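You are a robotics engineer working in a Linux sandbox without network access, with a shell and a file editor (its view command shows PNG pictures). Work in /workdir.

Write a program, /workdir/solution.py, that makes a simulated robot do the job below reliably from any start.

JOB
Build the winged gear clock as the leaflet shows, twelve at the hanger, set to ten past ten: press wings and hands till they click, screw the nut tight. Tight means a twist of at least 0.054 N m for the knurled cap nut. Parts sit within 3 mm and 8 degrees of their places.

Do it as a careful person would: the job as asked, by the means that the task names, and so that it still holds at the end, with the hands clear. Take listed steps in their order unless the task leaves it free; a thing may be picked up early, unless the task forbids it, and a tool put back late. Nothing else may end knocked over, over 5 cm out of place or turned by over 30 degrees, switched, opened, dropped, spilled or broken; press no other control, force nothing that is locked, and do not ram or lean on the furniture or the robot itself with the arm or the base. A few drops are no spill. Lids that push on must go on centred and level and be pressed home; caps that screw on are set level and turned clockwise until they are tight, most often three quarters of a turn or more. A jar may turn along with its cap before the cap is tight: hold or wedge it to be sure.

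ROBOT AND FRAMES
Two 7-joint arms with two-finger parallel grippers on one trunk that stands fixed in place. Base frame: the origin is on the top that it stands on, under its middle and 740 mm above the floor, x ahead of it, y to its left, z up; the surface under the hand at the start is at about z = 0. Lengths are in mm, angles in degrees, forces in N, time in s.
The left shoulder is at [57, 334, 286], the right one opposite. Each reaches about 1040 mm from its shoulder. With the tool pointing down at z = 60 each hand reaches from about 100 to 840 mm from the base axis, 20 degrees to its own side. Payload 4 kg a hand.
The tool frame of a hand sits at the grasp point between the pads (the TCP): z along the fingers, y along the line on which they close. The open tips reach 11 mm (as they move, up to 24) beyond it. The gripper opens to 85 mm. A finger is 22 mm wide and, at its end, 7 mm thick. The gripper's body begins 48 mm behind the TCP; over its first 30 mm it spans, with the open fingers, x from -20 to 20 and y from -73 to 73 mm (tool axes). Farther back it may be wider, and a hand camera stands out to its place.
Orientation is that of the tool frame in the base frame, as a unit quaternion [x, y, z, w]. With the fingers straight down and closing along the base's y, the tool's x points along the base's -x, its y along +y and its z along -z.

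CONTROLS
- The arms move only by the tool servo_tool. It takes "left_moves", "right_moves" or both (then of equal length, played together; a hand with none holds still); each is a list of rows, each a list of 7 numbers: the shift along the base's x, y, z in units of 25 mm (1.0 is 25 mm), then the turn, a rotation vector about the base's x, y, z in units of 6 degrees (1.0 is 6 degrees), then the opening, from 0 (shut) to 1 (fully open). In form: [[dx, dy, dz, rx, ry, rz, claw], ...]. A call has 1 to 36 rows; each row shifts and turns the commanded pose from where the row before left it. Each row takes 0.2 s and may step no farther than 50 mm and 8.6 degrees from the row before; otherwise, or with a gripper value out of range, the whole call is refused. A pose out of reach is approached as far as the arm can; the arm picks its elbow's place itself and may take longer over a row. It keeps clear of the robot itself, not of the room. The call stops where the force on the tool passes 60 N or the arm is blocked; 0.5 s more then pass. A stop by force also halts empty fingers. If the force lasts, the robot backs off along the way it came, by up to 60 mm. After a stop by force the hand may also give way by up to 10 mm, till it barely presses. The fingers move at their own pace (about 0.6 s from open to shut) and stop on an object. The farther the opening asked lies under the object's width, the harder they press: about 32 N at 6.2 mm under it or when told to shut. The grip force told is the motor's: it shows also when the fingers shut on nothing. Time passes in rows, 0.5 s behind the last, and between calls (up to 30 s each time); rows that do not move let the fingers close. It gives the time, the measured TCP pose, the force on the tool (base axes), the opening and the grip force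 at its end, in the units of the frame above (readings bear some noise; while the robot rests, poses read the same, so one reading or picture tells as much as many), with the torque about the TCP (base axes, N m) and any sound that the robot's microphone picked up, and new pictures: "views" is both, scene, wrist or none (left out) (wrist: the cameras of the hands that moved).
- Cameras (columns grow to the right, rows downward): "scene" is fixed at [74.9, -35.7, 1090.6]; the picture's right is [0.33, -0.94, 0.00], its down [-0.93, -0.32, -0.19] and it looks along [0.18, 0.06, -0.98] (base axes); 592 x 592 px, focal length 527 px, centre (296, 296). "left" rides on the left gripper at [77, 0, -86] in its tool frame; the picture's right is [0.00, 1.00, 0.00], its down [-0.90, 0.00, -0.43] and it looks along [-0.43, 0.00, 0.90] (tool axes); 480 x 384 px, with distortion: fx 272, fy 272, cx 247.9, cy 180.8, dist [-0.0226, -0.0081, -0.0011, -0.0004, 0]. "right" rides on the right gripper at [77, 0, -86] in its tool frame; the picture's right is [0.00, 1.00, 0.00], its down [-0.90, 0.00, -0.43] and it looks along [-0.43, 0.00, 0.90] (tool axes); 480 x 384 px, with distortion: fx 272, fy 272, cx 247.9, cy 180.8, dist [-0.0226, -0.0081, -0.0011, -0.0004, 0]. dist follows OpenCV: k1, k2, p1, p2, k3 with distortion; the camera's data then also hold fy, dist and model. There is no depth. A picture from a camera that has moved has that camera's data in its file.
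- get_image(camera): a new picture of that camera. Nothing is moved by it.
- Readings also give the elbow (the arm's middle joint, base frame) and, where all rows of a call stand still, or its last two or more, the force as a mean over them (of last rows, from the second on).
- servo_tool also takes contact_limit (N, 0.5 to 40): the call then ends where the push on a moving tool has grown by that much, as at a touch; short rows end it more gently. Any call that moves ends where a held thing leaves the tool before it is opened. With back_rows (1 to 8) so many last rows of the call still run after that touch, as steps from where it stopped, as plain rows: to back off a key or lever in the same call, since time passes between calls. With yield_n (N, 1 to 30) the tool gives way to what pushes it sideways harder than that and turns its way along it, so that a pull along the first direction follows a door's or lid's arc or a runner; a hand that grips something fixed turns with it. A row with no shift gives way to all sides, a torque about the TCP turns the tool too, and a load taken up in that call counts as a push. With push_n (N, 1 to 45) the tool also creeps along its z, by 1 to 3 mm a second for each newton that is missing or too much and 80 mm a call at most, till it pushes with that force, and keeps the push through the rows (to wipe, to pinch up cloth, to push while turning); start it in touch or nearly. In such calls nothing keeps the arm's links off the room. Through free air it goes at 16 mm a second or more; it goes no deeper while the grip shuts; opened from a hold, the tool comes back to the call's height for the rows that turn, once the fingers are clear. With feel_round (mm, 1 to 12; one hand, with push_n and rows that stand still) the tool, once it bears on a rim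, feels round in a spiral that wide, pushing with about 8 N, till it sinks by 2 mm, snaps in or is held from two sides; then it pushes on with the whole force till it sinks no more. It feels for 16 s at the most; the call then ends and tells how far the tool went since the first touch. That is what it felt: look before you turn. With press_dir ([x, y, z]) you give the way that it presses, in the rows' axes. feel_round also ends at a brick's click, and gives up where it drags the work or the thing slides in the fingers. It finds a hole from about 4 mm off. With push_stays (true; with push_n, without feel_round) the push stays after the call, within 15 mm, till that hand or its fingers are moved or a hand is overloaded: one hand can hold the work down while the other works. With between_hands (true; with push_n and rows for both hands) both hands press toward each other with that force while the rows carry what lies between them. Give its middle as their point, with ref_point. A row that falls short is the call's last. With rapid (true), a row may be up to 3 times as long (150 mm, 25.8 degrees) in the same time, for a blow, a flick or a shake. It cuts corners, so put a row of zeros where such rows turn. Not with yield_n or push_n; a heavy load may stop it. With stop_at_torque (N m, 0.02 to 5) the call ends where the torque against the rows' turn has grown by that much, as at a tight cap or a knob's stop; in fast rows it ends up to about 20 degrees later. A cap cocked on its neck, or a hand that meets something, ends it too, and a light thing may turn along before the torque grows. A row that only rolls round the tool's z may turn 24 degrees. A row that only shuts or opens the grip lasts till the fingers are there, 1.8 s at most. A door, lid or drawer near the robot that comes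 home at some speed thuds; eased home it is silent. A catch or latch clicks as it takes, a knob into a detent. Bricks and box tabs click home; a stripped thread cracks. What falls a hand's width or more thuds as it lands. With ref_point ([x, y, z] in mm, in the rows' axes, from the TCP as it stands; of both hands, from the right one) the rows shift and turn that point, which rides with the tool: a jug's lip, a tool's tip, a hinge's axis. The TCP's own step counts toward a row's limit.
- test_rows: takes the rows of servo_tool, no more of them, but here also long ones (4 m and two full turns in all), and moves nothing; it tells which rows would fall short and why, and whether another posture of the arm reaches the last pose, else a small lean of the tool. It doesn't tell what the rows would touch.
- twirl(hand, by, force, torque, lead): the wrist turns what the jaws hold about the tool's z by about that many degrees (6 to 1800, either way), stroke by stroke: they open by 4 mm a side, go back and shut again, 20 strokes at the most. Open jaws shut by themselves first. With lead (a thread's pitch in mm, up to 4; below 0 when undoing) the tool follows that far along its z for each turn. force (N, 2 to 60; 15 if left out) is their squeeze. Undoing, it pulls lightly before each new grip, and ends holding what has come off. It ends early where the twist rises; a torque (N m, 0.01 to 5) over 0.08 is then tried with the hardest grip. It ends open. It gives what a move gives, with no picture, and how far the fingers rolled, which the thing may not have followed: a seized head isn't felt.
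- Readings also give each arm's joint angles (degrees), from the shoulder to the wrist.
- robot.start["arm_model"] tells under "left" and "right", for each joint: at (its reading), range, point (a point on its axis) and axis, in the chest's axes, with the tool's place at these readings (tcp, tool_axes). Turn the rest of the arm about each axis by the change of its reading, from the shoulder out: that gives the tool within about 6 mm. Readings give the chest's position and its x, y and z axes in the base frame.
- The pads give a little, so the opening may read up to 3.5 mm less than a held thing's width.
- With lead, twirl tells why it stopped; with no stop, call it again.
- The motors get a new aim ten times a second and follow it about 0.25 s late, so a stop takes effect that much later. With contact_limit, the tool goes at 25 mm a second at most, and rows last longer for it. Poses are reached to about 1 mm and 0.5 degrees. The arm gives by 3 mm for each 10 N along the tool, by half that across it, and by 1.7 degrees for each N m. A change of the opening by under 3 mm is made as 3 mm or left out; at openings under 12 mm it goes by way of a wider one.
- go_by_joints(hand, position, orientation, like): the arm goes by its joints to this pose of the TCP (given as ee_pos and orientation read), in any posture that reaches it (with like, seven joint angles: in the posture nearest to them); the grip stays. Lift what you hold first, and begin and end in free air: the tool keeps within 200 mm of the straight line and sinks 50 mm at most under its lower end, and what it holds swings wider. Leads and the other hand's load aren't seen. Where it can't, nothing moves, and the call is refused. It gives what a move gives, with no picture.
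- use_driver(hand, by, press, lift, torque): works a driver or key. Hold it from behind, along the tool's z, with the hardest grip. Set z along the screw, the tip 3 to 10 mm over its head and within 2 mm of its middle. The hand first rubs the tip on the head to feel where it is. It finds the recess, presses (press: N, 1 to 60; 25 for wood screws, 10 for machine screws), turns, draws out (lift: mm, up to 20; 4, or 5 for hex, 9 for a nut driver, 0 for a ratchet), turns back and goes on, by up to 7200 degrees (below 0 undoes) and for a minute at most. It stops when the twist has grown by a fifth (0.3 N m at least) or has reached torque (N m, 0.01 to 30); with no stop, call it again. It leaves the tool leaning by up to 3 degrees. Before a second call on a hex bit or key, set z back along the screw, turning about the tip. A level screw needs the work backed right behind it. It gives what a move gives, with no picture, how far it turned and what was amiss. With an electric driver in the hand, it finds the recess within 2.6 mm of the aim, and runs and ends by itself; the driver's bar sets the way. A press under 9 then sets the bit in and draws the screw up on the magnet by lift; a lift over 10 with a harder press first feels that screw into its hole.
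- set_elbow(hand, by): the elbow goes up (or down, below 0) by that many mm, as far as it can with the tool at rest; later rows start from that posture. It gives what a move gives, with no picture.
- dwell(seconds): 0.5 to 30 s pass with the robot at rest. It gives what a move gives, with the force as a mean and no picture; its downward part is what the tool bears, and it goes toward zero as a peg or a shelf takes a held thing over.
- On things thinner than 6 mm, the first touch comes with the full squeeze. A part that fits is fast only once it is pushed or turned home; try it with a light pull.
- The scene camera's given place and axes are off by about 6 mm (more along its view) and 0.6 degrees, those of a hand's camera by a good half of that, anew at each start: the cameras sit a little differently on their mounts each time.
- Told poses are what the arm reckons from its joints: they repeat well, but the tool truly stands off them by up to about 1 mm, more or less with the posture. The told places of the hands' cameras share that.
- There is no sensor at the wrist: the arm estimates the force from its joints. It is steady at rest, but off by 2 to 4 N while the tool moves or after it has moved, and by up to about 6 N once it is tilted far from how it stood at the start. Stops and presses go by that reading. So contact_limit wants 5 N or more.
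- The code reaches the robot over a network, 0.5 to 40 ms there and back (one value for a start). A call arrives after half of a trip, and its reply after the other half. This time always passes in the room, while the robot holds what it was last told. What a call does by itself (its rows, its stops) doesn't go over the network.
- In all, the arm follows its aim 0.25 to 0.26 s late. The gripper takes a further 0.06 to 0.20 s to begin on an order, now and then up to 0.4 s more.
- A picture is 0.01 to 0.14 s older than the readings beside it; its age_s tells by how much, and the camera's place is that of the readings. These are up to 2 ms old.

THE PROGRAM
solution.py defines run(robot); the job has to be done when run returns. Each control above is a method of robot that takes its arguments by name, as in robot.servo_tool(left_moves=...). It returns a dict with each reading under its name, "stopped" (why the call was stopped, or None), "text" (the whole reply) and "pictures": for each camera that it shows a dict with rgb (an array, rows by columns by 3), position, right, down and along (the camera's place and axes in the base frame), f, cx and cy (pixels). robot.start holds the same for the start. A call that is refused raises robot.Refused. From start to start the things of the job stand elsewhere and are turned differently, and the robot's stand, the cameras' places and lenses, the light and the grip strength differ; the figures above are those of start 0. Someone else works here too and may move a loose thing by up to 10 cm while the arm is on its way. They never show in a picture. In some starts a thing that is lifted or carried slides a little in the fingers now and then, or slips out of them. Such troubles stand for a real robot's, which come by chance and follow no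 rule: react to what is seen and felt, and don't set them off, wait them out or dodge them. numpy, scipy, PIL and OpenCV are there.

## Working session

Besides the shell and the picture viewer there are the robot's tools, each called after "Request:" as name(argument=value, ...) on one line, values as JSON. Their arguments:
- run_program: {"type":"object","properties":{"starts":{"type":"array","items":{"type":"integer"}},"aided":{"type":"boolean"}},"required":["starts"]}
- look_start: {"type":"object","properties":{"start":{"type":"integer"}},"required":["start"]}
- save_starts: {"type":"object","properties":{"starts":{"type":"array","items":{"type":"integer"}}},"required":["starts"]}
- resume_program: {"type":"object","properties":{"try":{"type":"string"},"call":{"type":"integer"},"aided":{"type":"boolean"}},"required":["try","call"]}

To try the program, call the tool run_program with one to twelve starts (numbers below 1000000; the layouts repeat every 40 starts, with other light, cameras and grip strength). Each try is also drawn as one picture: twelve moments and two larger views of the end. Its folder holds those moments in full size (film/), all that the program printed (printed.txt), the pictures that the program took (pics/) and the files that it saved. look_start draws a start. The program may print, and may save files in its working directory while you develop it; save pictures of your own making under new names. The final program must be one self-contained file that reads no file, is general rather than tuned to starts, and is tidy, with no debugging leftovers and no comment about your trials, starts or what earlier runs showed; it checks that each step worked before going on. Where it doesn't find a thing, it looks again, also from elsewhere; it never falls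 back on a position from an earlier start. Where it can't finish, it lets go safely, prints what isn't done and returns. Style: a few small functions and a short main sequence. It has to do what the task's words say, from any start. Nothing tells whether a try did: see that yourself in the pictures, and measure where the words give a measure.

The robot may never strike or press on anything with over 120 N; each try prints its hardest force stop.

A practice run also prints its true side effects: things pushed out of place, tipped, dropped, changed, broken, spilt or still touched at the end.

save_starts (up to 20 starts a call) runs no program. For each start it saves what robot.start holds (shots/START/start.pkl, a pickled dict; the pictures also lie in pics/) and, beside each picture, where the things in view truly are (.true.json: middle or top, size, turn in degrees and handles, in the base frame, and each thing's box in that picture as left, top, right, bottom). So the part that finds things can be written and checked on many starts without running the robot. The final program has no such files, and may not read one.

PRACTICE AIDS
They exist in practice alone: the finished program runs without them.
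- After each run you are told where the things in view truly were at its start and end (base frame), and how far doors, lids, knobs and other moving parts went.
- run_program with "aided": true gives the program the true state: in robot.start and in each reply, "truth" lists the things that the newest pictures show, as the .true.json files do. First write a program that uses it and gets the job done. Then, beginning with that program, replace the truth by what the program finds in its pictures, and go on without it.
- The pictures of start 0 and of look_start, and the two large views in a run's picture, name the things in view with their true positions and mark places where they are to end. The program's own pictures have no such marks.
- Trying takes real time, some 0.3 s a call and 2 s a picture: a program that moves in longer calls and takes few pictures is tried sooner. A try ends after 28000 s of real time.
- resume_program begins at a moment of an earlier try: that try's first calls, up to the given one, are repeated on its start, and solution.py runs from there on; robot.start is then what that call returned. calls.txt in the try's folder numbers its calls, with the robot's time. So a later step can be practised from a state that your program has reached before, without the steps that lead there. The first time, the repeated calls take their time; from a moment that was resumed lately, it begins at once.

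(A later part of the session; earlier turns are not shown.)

```bash
cd /workdir && ls && ls src && wc -l src/* && cat mk.sh && cat src/g_main.py
```

```text
R0.pkl
R1.pkl
b543.pkl
ba.py
ba4.pkl
ba4L.pkl
baL.py
body.py
cond.sh
dev.py
drop.py
drop2.py
e1.py
e2.py
e3.py
e4.py
ed.py
ev.sh
extra.py
fits.pkl
geo.pkl
geo.py
geo2.pkl
geo2.py
hooks.py
kin0.py
lib0.py
mech.py
mech2.py
mk.sh
o0.txt
o1.txt
o4.txt
o63.txt
pics
runs
sab.py
seg.sh
sh1.py
shots
sol_021.py
solution.py
src
src_old1
src_old2
src_old3
src_old4
src_old5
src_old6
src_old7
src_old8
src_old9
start0
t1.py
t10.py
t10b.py
t11.py
t12.py
t13.py
t14.py
t15.py
t16.py
t17.py
t18.py
t19.py
t2.py
t20.py
t21.py
t22.py
t3.py
t30.py
t31.py
t32.py
t33.py
t34.py
t35.py
t36.py
t37.py
t38.py
t39.py
t4.py
t40.py
t41.py
t42.py
t43.py
t44.py
t45.py
t46.py
t47.py
t48.py
t49.py
t5.py
t50.py
t51.py
t52.py
t53.py
t54.py
t55.py
t56.py
t57.py
t58.py
t59.py
t6.py
t60.py
t61.py
t62.py
t63.py
t64.py
t7.py
t8.py
t9.py
tab.py
tools.py
v
wingfit.pkl
wings.pkl
a_base.py
b_shapes.py
c_vision.py
d_arm.py
e_plan.py
f_bench.py
g_main.py
   84 src/a_base.py
  239 src/b_shapes.py
  275 src/c_vision.py
  180 src/d_arm.py
   91 src/e_plan.py
  331 src/f_bench.py
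  296 src/g_main.py
 1496 total
#!/bin/bash
cd /workdir; cat src/[a-g]_*.py > solution.py; [ "$1" = clean ] || cat hooks.py extra.py >> solution.py; python -c "import solution" && wc -l solution.py


# ---------------------------------------------------------------- handling the parts

TRIES = 16
NUT_TORQUE = 0.09
PROBES = np.vstack([(0, 0), polar(1.3, np.arange(0, 360, 60)), (0, 0), polar(2.5, np.arange(0, 360, 45))])


def is_held(arm, part):
    return arm.width > (0.4 if part.handle.thin else 5)


def check_grip(arm, part):
    spare = part.handle.width - 0.5 - arm.width
    if not is_held(arm, part) or spare < -3 or spare > 3 and not part.handle.thin:
        raise Setback("it is not in the fingers")


def nudge(bench, part):
    """Pushes a part that is hard to take with the shut finger tips: onto its foot if it is on its side, else toward open ground."""
    points, away = apply(part.pose, part.points), part.place - bench.plaque.place
    top = points[points[:, 2] > points[:, 2].max() - 1].mean(0)
    if 50 < tilt_of(part.pose) < 110:
        away = -part.pose[:3, 2]
    elif length(away) > 150:
        away = bench.free_spots(part)[0] - part.place
    way, turn, behind, depth = combinations(range(0, 360, 15), range(0, 360, 90), (14, 20, 27, 35), (2, 4, 6))
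    ways, room, others = raised(polar(1, way), 0), Room(0, 0), bench.relief(part)
    poses = frame(top - behind[:, None] * ways + np.outer(finger_drop(0) - depth, UP)) @ spin(way + turn) @ DOWN
    costs = 4 * length(ways - unit(away * (1, 1, 0))) + np.abs(depth - 4) + behind / 10 + RANDOM.uniform(0, 2, len(poses))
    for beyond in -8, 4, 16:
        costs += room.crowding(moved(poses, (behind + beyond)[:, None] * ways), others).clip(0, 50 if beyond < 0 else 5)
    arm, pose = bench.best_pose(poses, costs, room)
    way = unit((top - origin(pose)) * (1, 1, 0))
    arm.travel(moved(pose, 25 * UP), 0)
    if arm.feel(pose) > 0:
        arm.rise(2)
    part.handled, part.pose = True, moved(part.pose, 12 * way)
    arm.feel(moved(arm.aim, ((top - origin(pose)) @ way + 12) * way))
    arm.move(moved(arm.aim, -3 * way), moved(arm.aim, 30 * UP - 3 * way))


def take(bench, part):
    """Shuts the fingers on the part; returns the grasp, and the seat if the grasp suits one."""
    place, views = part.place, bench.examine(part, bench.plan(part)[0])
    if part.pose is None:
        bench.hunt(part, place)
        raise Setback("it lay elsewhere")
    arm, grasp, seat = bench.plan(part)
    bench.stirred |= length(part.place - bench.plaque.place) < 85
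    if arm is None:
        nudge(bench, part)
        raise Setback("there was no way to take it")
    across = (part.pose @ grasp)[:3, 1]
    back = unit(UP - across[2] * across)
    bench.use(arm).travel(moved(part.pose @ grasp, 50 * back), part.handle.width + PLAY)
    view = arm.view()
    if not part.handled and match(part.edges, part.pose[None], [view], 1, part.colour)[0] < 0.1:
        raise Setback("it has been moved")
    part.pose, _ = search(part, views + [view], part.pose[None], 0.6 * FLAT + (0, 0, 0.6, 0, 0, 0), 0, part.colour)
    arm.reach(moved(part.pose @ grasp, 35 * back))
    part.handled, deeper = True, 2.5 * part.handle.thin
    short = arm.feel(moved(part.pose @ grasp, -deeper * back), 8)
    if short > 2.5 + deeper:
        part.bumps += 1
        if part.bumps % 2 == 0:
            nudge(bench, part)
        raise Setback("the fingers met something")
    arm.move(moved(arm.aim, (short > 0) * back), opening=0)
    if not is_held(arm, part) and not part.handle.thin:
        part.misses.append(part.place)
    check_grip(arm, part)
    arm.load = np.vstack([FINGER_TIPS, apply(inv(grasp), part.corners)])
    return grasp, seat


def release(arm, part):
    arm.move(opening=part.handle.width + PLAY)
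    arm.load = FINGER_TIPS
    arm.move(moved(arm.aim, -8 * arm.aim[:3, 2]), moved(arm.aim, 40 * UP - 8 * arm.aim[:3, 2]))


def set_down(bench, part, grasp, came_from):
    """Stands the held part on a free spot, from where it can be taken in a better way.
    A part that leans is let go on the move, so that it topples onto its foot."""
    arm = bench.arm
    cost, _, spot = min((bench.best_move(part, arm, grasp[None], 0, False, held=True) for _ in range(3)), key=first)
    part.pose = spot if cost < np.inf else came_from
    part.flips += tilt_of(part.pose) > 50
    arm.travel(moved(part.pose @ grasp, 30 * UP))
    arm.feel(moved(part.pose @ grasp, -6 * UP))
    over = -part.pose[:3, 2] * (1, 1, 0) * (cost < np.inf)
    arm.move(moved(arm.aim, 4 * over))
    arm.move(moved(arm.aim, 4 * over), moved(arm.aim, 10 * over), moved(arm.aim, 14 * over), opening=part.handle.width + PLAY)
    release(arm, part)


def line_up(bench, part, planned, seat):
    """Brings the held part just over its seat, steering by the hand's camera; returns the tool's aim that seats the part."""
    arm, grasp, seen, lags = bench.arm, planned, 0, []
    for _ in range(6):
        end = bench.plaque.pose @ seat @ grasp
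        above = moved(end, (part.sink + 6) * UP)
        if seen:
            for goal in moved(above, (arm.aim[2, 3] - above[2, 3]).clip(0) * UP), above:
                if arm.feel(goal, 8) == 0:
                    lags.append(origin(arm.aim - arm.pose) * (1, 1, 0))
        else:
            arm.travel(arm.aloft(end))
        if seen == 2:
            return moved(end, sum(lags, np.zeros(3)) / (len(lags) + 0.5))
        check_grip(arm, part)
        view = arm.view()
        grasp, _ = fit_held(part, planned, view)
        part.pose = arm.pose @ inv(grasp)
        seen = seen + 1 if bench.see_plaque([view]) else 0
        if tilt_of(grasp @ inv(planned)) > 20 or not seen and arm.strain(bench.plaque.pose @ seat @ grasp) == np.inf:
            raise Setback("its seat is out of reach with this grasp")
    raise Setback("it could not be lined up")


def probe(arm, part, end, shift):
    """Lowers the held part, that far aside, till it touches; returns how high it then is over its seat."""
    low = min(2.8, part.sink / 5) if part.clicks else -2
    heights = np.r_[np.arange(arm.pose[2, 3] - end[2, 3] + 2, low, -1.8), low]
    arm.move(*frame(np.c_[np.tile(shift, (len(heights), 1)), heights]) @ end, contact_limit=11)
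    check_grip(arm, part)
    height = arm.pose[2, 3] - end[2, 3]
    if height > part.sink + 3.5 and part.kind != "ring":
        raise Setback("it has slid in the fingers")
    return height


def put_on(bench, part, grasp, seat):
    """Lowers the held part onto its pin, probing round for that if need be. What is to click is let go over its catch:
    it may turn between the pads on its way down, and can't be set right once it is fast.
    The nut sinks only a little onto its thread, so it first touches the arbor's tip with its face to gauge the height."""
    arm = bench.arm
    for _ in range(2):
        end = line_up(bench, part, grasp, seat)
        if part.kind == "nut":
            end = moved(end, (probe(arm, part, end, 5 * end[:2, 1]) - part.sink) * UP)
            arm.rise(6)
        for shift in PROBES:
            if probe(arm, part, end, shift) < min(5, part.sink / 2) or part.kind == "ring" or bench.clicked():
                part.pose, part.seated, part.fast = bench.plaque.pose @ seat, True, bench.clicked()
                return release(arm, part)
    raise Setback("it did not go onto its pin")


def carry(bench, part):
    """Brings the part to its seat, or a step nearer to that."""
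    grasp, seat = take(bench, part)
    arm, came_from = bench.arm, part.pose
    try:
        arm.rise(20)
        check_grip(arm, part)
        if seat is not None:
            return put_on(bench, part, grasp, seat)
    except Setback as setback:
        arm.move(opening=0)
        print(f"{part.name}: {setback if is_held(arm, part) else 'it has slipped out of the fingers'}")
    if is_held(arm, part):
        return set_down(bench, part, grasp, came_from)
    place, part.pose = origin(arm.pose), bench.plaque.pose @ part.seat
    bench.let_go(part)
    part.seated = length((place - origin(part.pose))[:2]) < 15
    if not part.seated:
        part.pose = None
        bench.hunt(part, place)


def hover(bench, part, tools, costs, opening):
    """Brings a hand over the seated part; returns the one of the tool poses (in the seat's frame) that it chose."""
    arm, pose = bench.best_pose(moved(bench.plaque.pose @ part.seat @ tools, 2 * UP), costs, Room(opening + 6, 16), but=[part])
    local = inv(bench.plaque.pose) @ moved(pose, -2 * UP)
    arm.travel(moved(pose, (110 - pose[2, 3]) * UP), opening)
    if not bench.see_plaque([arm.view()]):
        raise Setback("the plaque has been moved")
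    pose = bench.plaque.pose @ local
    arm.reach(moved(pose, (105 - pose[2, 3]) * UP))
    return pose


def press(bench, part):
    """Presses the hub home with the finger tips, either side of the arbor for a hand, till it clicks."""
    opening = 0.6 * part.hub.width * (part.kind == "hand")
    yaw, lean = combinations(range(0, 360, 15), (0, 10, -10, 20, -20))
    tips = frame(np.c_[10 * np.sign(lean), 0 * lean, 0 * lean - finger_drop(opening)])
    pose = hover(bench, part, frame(part.hub.height * UP) @ spin(yaw) @ spin(lean, 1) @ DOWN @ tips, np.abs(lean) / 5, opening)
    arm = bench.arm
    if arm.feel(moved(pose, -2 * UP)) > 10:
        raise Setback("the fingers met something")
    for force in 20, 32, 45:
        if not bench.clicked():
            arm.push(force)
    part.fast = bench.clicked()
    arm.rise(40)


def screw(bench, part):
    """Turns the nut down its thread till it is tight."""
    yaw = np.arange(0, 360, 15)
    pose = hover(bench, part, frame((4 + finger_drop(part.hub.width)) * UP) @ spin(yaw) @ DOWN, 0, part.hub.width + PLAY)
    arm = bench.arm
    if arm.feel(pose, 8) > 2:
        raise Setback("the fingers met something")
    arm.move(opening=0)
    check_grip(arm, part)
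    arm.push(8)
    part.fast = any(arm.twirl(1080, NUT_TORQUE) for _ in range(4)) and arm.twirl(180, NUT_TORQUE)
    arm.rise(40)


def turn_true(bench, part, misfit):
    """Turns a seated part by its hub to where it should point."""
    seat, arm = bench.plaque.pose @ part.seat, bench.arm
    part.turns += 1
    for arm in arm, bench.other(arm):
        cost, grasp, _ = bench.best_move(part, arm, *list_grasps(part, part.hub), True)
        if cost < np.inf:
            start = seat @ frame(misfit[2, 3] / 2 * UP) @ spin(yaw_of(misfit)) @ grasp
            bench.use(arm).travel(moved(start, 40 * UP), part.hub.width + PLAY)
            if arm.feel(start, 8) < 2.5:
                arm.move(opening=0)
                check_grip(arm, part)
                steps = np.outer(np.arange(1, 9) / 8, UP)
                arm.move(*seat @ frame(steps, -yaw_of(misfit) * steps) @ inv(seat) @ arm.aim)
            return release(arm, part)
    raise Setback("there is no way to take it")


def inspect(bench, part):
    """Looks at how the part sits and sets that right where it can; tells whether it sat as it should."""
    views = bench.look(origin(bench.plaque.pose @ part.seat), 190 if part.colour else 250)
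    if not bench.see_plaque(views):
        return False
    misfit = bench.misfit(part, views)
    if misfit is not None:
        part.pose = bench.plaque.pose @ part.seat @ misfit
        part.askew = part.symmetry == 1 and abs(yaw_of(misfit)) > 8
    if part.fast and (part.kind != "nut" or misfit is not None and misfit[2, 3] < -1.8):
        return True
    aside, tilt, high = (3.3, 12, 6) if part.clicks else (2.2, 7, 3)
    if misfit is None or length(origin(misfit)[:2]) > aside or tilt_of(misfit) > tilt or misfit[2, 3] > high:
        part.seated = part.fast
        raise Setback("it is not on its seat")
    if part.symmetry == 1 and abs(yaw_of(misfit)) > min(2.5 + 0.6 * part.turns, 6):
        turn_true(bench, part, misfit)
    elif part.clicks:
        press(bench, part)
    elif part.kind == "nut":
        screw(bench, part)
    else:
        return True
    return False


def install(bench, part):
    """Gets the part onto its seat and makes it fast; tells whether that worked."""
    bench.start_afresh()
    part.done = False
    for _ in range(TRIES):
        try:
            if part.pose is None and not any(bench.hunt(part, bench.plaque.place) for _ in range(2)):
                return False
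            if not part.seated:
                carry(bench, part)
            part.done = part.seated and any(inspect(bench, part) for _ in range(3))
            if part.done:
                return True
        except (Setback, bench.robot.Refused) as setback:
            print(f"{part.name}: {setback}")
            bench.let_go(part)
    return False


def build(bench):
    """Installs the parts in their order. If one had to be fetched off the clock, those that only lie on it are checked again."""
    bench.prepare()
    if all(install(bench, part) for part in bench.parts) and bench.stirred:
        for part in bench.parts:
            if not part.fast:
                install(bench, part)


def run(robot):
    bench = Bench(robot)
    try:
        build(bench)
    except (Setback, robot.Refused) as setback:
        print(setback)
    bench.stand_back()
    undone = [part.name for part in bench.parts if not part.done or part.askew]
    print("Not done: " + ", ".join(undone) if undone else "The clock is built.")
```

```bash
cd /workdir && cat src/a_base.py src/b_shapes.py
```

```text
"""Builds the winged gear clock with two arms and their hand cameras."""
import contextlib
import copy
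import functools
import itertools
import operator

import cv2
import numpy as np
from scipy.spatial import ConvexHull, cKDTree
from scipy.spatial.transform import Rotation

# ---------------------------------------------------------------- frames (4 x 4 matrices; mm and degrees)

UP = np.array([0.0, 0.0, 1.0])


def frame(at=(0, 0, 0), turn=(0, 0, 0)):
    """Frames from origins and rotation vectors; either may be a stack."""
    at, turn = np.broadcast_arrays(np.asarray(at, float), np.asarray(turn, float))
    out = np.zeros(at.shape[:-1] + (4, 4))
    out[..., :3, :3] = Rotation.from_rotvec(np.radians(turn).reshape(-1, 3)).as_matrix().reshape(at.shape + (3,))
    out[..., :3, 3], out[..., 3, 3] = at, 1
    return out


def spin(angle, axis=2):
    return frame(turn=np.multiply.outer(angle, np.eye(3)[axis]))


def moved(pose, by):
    """The pose shifted along the base's axes."""
    return frame(by) @ pose


def apply(pose, points):
    return np.asarray(points, float) @ np.swapaxes(pose[..., :3, :3], -1, -2) + pose[..., None, :3, 3]


def origin(pose):
    return pose[..., :3, 3]


def turn_of(pose):
    return Rotation.from_matrix(pose[..., :3, :3]).as_rotvec(degrees=True)


def yaw_of(pose):
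    return np.degrees(np.arctan2(pose[..., 1, 0] - pose[..., 0, 1], pose[..., 0, 0] + pose[..., 1, 1]))


def tilt_of(pose):
    return np.degrees(np.arccos(np.clip(pose[..., 2, 2], -1, 1)))


def lean_of(pose):
    """The shortest turn that takes the base's z to the pose's z."""
    return turn_of(pose @ spin(-yaw_of(pose)))


def wrap(angle, period=360):
    return (angle + period / 2) % period - period / 2


def unit(v):
    return v / (length(v)[..., None] + 1e-9)


def length(v):
    return np.linalg.norm(v, axis=-1)


def polar(radius, angle):
    angle = np.radians(angle)
    return np.stack([radius * np.cos(angle), radius * np.sin(angle)], -1)


def combinations(*choices):
    """Every way to pick one value of each choice, as one array for each choice."""
    return np.reshape(np.meshgrid(*choices), (len(choices), -1))


inv, first = np.linalg.inv, operator.itemgetter(0)
DOWN = spin(180, 1)


# ---------------------------------------------------------------- shapes
# An edge sample is a row: point, tangent, the normals of its two faces, and how well it shows when both are seen.

def arc(radius, start=0, end=360, at=(0, 0), step=1.8):
    return at + polar(radius, np.linspace(start, end, int(np.radians(abs(end - start)) * radius / step) + 3))


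def edge(path, height, facing=1, step=2.0, crease=0.5):
    """Samples of a top (facing 1) or bottom edge; the body lies to the left of the path."""
    rows, path = [], np.asarray(path, float)
    for a, b in zip(path, path[1:]):
        count, (dx, dy) = max(1, round(length(b - a) / step)), unit(b - a)
        rows += [[*(a + (b - a) * (k + 0.5) / count), height, dx, dy, 0, 0, 0, facing, dy, -dx, 0, crease]
                 for k in range(count)]
    return np.array(rows)


def mark(path, height, facing=1, step=2.0):
    """Samples of a line that shows whenever its face does."""
    return edge(path, height, facing, step) * np.r_[np.ones(9), np.zeros(4)]


def slab(path, bottom, top, step=2.0, crease=0.5):
    return np.vstack([edge(path, top, 1, step, crease), edge(path, bottom, -1, step, crease)])


def flanks(radius, bottom, top, ribs=0.0):
    """Samples of the outline that an upright cylinder shows from any side."""
    return np.array([[*polar(radius, angle), z, *UP, *polar(1, angle - 12), 0, *polar(1, angle + 12), 0, ribs]
                     for angle in range(0, 360, 24) for z in np.arange(bottom + 1.5, top - 1, 2.5)])


def hub(radius, bottom, top):
    return np.vstack([edge(arc(radius), top, crease=0.7), flanks(radius, bottom, top)])


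def mirrored(rows):
    return rows * np.r_[np.tile((-1, 1, 1), 4), 1]


def placed(rows, pose):
    return np.c_[apply(pose, rows[:, :3]), (rows[:, 3:12].reshape(-1, 3) @ pose[:3, :3].T).reshape(-1, 9), rows[:, 12]]


def grid(half_x, half_y, step):
    return np.mgrid[-half_x:half_x + 0.1:step, -half_y:half_y + 0.1:step].reshape(2, -1).T


def raised(points, height):
    return np.c_[points, np.broadcast_to(height, len(points))]


def gear_edges(radius, teeth, spokes):
    corners = np.arange(4 * teeth + 1)
    rows = [slab(polar(radius - 2.4 * np.isin(corners % 4, (0, 3)), corners * 90 / teeth), 0, 3, 3), hub(7, 3, 12),
            mark(arc(2.3, step=1.2), 12), mark(arc(2.3, step=1.2), 0, -1)]
    for start, end in itertools.pairwise(np.linspace(0, 360, spokes + 1)):
        window = [polar(8, end - 10.5), *arc(radius - 5, end - 7.2, start + 7.2, step=3), polar(8, start + 10.5)]
        rows.append(slab(window, 0, 3, 3))
    return np.vstack(rows)


def hand_edges(radius, bore, blade):
    side = slab(blade, 0, 1.8, crease=0)
    return np.vstack([side, mirrored(side), hub(radius, 0, 8), edge(arc(radius, 110, 430), 0, -1, crease=0.3),
                      mark(arc(bore), 8), mark(arc(bore), 0, -1)])


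def wing_edges():
    trailing = [(4.6, -7), (10.2, -10), (15.2, -11.5), (19.3, -11.3), (23.7, -9.8), (28.2, -7.3), (32.7, -3.5),
                (37.2, 1), (41.5, 6.8), (45, 13.2), (47.9, 20.2), (51.9, 29), (56.9, 44)]
    leading = [(55.6, 45.5), (45.9, 40.8), (28.4, 33.1), (20.6, 29.9), (14.8, 26.7), (9.9, 22.2), (5.1, 15.9), (2.2, 9)]
    rib = [(6.2, 10), (12.6, 19.9), (16.6, 23.3), (21.6, 25.8), (29.6, 29.6), (51.5, 41.6)]
    feathers = [(12.2, -0.7, 19.6, -10.7), (15.2, 1.2, 24, -9.4), (18.6, 3.1, 28.6, -6.8), (22.4, 5.7, 33, -2.8),
                (26.9, 8.8, 37.7, 1.9), (31.8, 12, 41.6, 7.6), (36.9, 15.6, 45, 13.6), (41.4, 20.4, 47.8, 20.7),
                (15.6, 10.6, 20.7, 4), (19, 13, 25, 6.1), (22.9, 15.9, 28.6, 9), (27.1, 18.2, 33, 12.5),
                (31.4, 20.4, 37.1, 16.1), (35.4, 23.8, 40.3, 20.7)]
    sides = [line + side * unit(line[1] - line[0])[::-1] * (1, -1)
             for line in np.reshape(feathers, (-1, 2, 2)) for side in (-1.35, 1.35)]
    return np.vstack([slab(trailing, 1.5, 2.5, crease=0), slab(leading, 1.5, 2.7, crease=0), mark(rib, 3.2), hub(7.4, 3, 11.2),
                      edge(arc(7.6), 0, -1), mark(arc(2.3, step=1), 0, -1)] + [mark(line, 2.7, step=3.5) for line in sides])


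def nut_edges():
    return np.vstack([edge(arc(8.8), 11.6, crease=0), mark(arc(7.6), 13), flanks(8.8, 0, 12, 0.6), edge(arc(8.8), 0, -1),
                      mark(arc(2.6, step=0.8), 0, -1)])


def ring_edges():
    strokes = {"I": [(0, 0)], "V": [(0, -3.6), (0, 3.6)], "X": [(-3.5, 3.5), (3.5, -3.5)]}
    rows = [slab(arc(76, step=4), 0, 11, 5), slab(arc(58, 360, 0, step=4), 0, 11, 5)]
    for hour, numeral in enumerate("XII I II III IV V VI VII VIII IX X XI".split()):
        widths = np.array([3.5 if letter == "I" else 8 for letter in numeral])
        for letter, middle in zip(numeral, np.cumsum(widths) - widths / 2 - widths.sum() / 2):
            for (foot, head), side in itertools.product(strokes[letter], (middle - 0.7, middle + 0.7)):
                rows.append(mark(apply(spin(-30 * hour), [(side + foot, 62, 0), (side + head, 73, 0)])[:, :2], 11, step=3.5))
    return np.vstack(rows)


def plaque_edges():
    outline = [*arc(85.85, -90, -10.7, step=4), *arc(21.85, -90, 90, (96, 6), 2), *arc(85.85, 19, 83, step=4)]
    side = np.vstack([slab(outline, 2, 16.3, 3, 0), edge(arc(10, -40, 90, (0, 94), 2), 10, crease=0)])
    return np.vstack([side, mirrored(side)])


class Thing:
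    """Something to be found: its edges, points on its top, the patches that it hides, and its pose once seen."""

    def __init__(self, name, edges, top=None, patches=None, colour=None):
        self.name, self.edges, self.colour, self.pose = name, edges, colour, None
        self.points = edges[:, :3]
        self.top = self.points if top is None else top
        self.patches = [self.points] if patches is None else patches
        self.middle = (self.points.min(0) + self.points.max(0)) / 2
        self.size = length(self.points - self.middle).max()

    @property
    def place(self):
        return apply(self.pose, [self.middle])[0]


class Handle:
    """Where a part can be pinched: the width and length there, frames at its middle with y across it and a cost for each,
    and the radii between which the fingers must keep off the part. A thin one is pinched with the tips on the ground."""

    def __init__(self, width, height, frames, keep_off, costs=0, thin=False):
        self.width, self.height, self.frames, self.keep_off, self.thin = width, height, frames, keep_off, thin
        self.costs = np.broadcast_to(costs, len(frames))


class Part(Thing):
    """A part with its hub (width, height), its seat on the plaque, and how far it sinks onto that.
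    The socket is what shows of the seat while that is empty; the spare handle serves where the hub can't be had.
    A hub with flats is best pinched across those, as it tends to roll off its corners."""

    def __init__(self, name, edges, colour, hub, seat, sink, socket=(), spare=None, symmetry=1, flats=0, band=0, patches=None):
        super().__init__(name, edges, None, patches, colour)
        self.kind, self.band = name.split()[1], band
        self.seat, self.sink, self.symmetry = seat, sink, symmetry
        self.socket = placed(np.reshape(socket, (-1, 13)), seat)
        turn, flip = combinations(np.arange(0, 360, 11.25), (0, 180) if band else 0)
        self.hub = self.handle = Handle(*hub, spin(turn) @ frame((0, band, hub[1] / 2)) @ spin(flip),
                                        (band + hub[0] / 2 + 0.5, np.inf), flats and 32 / flats * (turn * flats % 360 != 180))
        self.handles = [self.hub, spare] if spare else [self.hub]
        self.corners = self.points[ConvexHull(self.points).vertices]
        self.corners = self.corners[::len(self.corners) // 50 + 1]
        self.in_hub = length(self.points[:, :2]) < self.hub.keep_off[0]
        self.clicks = self.kind in ("wing", "hand")
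        self.handled = self.seated = self.fast = self.done = self.askew = False
        self.score = self.bumps = self.flips = self.turns = self.hunts = 0
        self.misses = []


def post(at, radius, bottom, top):
    return np.vstack([raised(arc(radius, at=at, step=radius / 2), z) for z in (bottom, top)])


def make_board():
    outline = [(-100, -140), (100, -140), (100, 140), (-100, 140), (-100, -140)]
    return Thing("board", slab(outline, 0, 8, 10), raised(grid(100, 140, 2), 8), [])


def make_leaflet():
    """A card with a row of pictures that leans back; the room kept free round it is wider than the card."""
    lines = [[(-210, 0), (210, 0)]] + [[(x, 0), (x, 160)] for x in (-210, -201, -100.5, 0, 100.5, 201, 210)]
    dials = [arc(52, 0, 140, (-155, 28), 8), arc(51, 0, 180, (-50, 30), 8), arc(23, at=(50, 68), step=8), arc(25, at=(150, 64), step=8)]
    face, room = np.vstack([mark(path, 0, step=8) for path in lines + dials]), grid(220, 100, 2)
    return Thing("leaflet", placed(face, frame((0, -96, 0)) @ spin(62, 0)),
                 raised(room, np.minimum(280, (102 + room[:, 1]) * 2.3)))


def make_plaque(parts):
    plan = grid(118, 104, 1)
    wood = (length(plan) < 86) | (length(np.c_[np.maximum(np.abs(plan[:, 0]) - 96, 0), plan[:, 1] - 6]) < 22)
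    heights = np.where(length(plan) < 56.5, 22.0, 18.0 * wood)
    for part in parts:
        heights[length(plan - origin(part.seat)[:2]) < 2.5] = part.seat[2, 3] + 11
    for radius, height in (7, 39), (4, 47), (3, 64):
        heights[length(plan) <= radius] = height
    pins = [post(origin(part.seat)[:2], 4, 18, part.seat[2, 3] + part.sink) for part in parts]
    return Thing("plaque", np.vstack([plaque_edges()] + [part.socket for part in parts]), raised(plan, heights)[heights > 0],
                 pins + [post((0, 0), 8, 21, 39), post((0, 94), 11, 4, 12)])


def make_gear(name, colour, radius, teeth, spokes, pin, height):
    return Part(name, gear_edges(radius, teeth, spokes), colour, (14, 12), frame((*polar(*pin), height)), 11,
                mark(arc(radius, step=3), 21 - height, step=3),
                Handle(2 * radius - 1, 3, spin(np.arange(0, 360, 10)) @ frame(1.5 * UP), (0, 0)), spokes or teeth)


def make_wing(name, edges, side):
    return Part(name, edges, "grey", (16, 12), frame((98 * side, 6, 18)), 7, hub(2.3, 0, 5.5),
                Handle(16, 12, spin(10 * side + np.array([0, 180])) @ frame(6 * UP), (13, np.inf)), flats=16)


def make_hand(name, radius, bore, blade, seat, sink):
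    along, roll, flip = combinations(np.arange(22, blade[-1][1] - 12, 10), range(0, 360, 90), (90, -90))
    pinches = frame(np.c_[0 * along, along, 0 * along + 0.9]) @ spin(roll, 1) @ spin(flip, 0) @ frame((2.4, 0, 0))
    return Part(name, hand_edges(radius, bore, blade), "dark", (2 * radius, 8), seat, sink, flats=8,
                spare=Handle(2 * max(blade)[0], 10, pinches, (0, radius + 0.5), thin=True))


def make_parts():
    """The parts in the leaflet's order; the plaque's y points to the hanger."""
    sectors = [np.array([(*polar(r, start + turn), z) for r in (58, 77) for turn in (0, 10, 20) for z in (0, 11)])
               for start in range(0, 360, 20)]
    return [make_gear("steel gear", "grey", 16, 16, 4, (36, -90), 22),
            make_gear("copper gear", "red", 19, 18, 5, (34, 30), 22),
            make_gear("brass gear", "gold", 22, 22, 6, (32, 150), 22),
            Part("numeral ring", ring_edges(), None, (18, 11), frame((0, 0, 18)), 4, slab(arc(56.95, step=4), 2.6, 3, 5, 0),
                 band=67, patches=sectors),
            make_wing("left wing", mirrored(wing_edges()), -1),
            make_wing("right wing", wing_edges(), 1),
            make_gear("black gear", "dark", 13, 12, 0, (40, -50), 26),
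            make_gear("verdigris gear", "green", 15, 14, 4, (36, 95), 26),
            make_hand("hour hand", 9, 4.2, [(2, 9), (1.7, 28.5), (6, 32.3), (0, 46.5)], frame((0, 0, 39)) @ spin(55), 25),
            make_hand("minute hand", 7.5, 3.2, [(2.5, 7.5), (2.1, 58), (0, 67)], frame((0, 0, 47)) @ spin(-60), 17),
            Part("cap nut", nut_edges(), "gold", (18, 13), frame((0, 0, 60.5)), 3.5, symmetry=12)]


class Relief:
    """How high the things stand over the table, by the millimetre; the cores leave out their rims."""

    def __init__(self, clouds):
        self.heights = np.zeros((900, 2000), np.float32)
        for cloud in clouds:
            np.maximum.at(self.heights, self.cells(cloud), np.float32(cloud[:, 2]))
        self.heights = cv2.dilate(self.heights, np.ones((3, 3)))
        self.cores = cv2.erode(self.heights, np.ones((7, 7)))

    @staticmethod
    def cells(points):
        return (points[..., 0] + 0.5).astype(int).clip(0, 899), (points[..., 1] + 1000.5).astype(int).clip(0, 1999)

    def gap(self, points):
        """How far each point is above what stands under it."""
        return points[..., 2] - self.heights[self.cells(points)]
```

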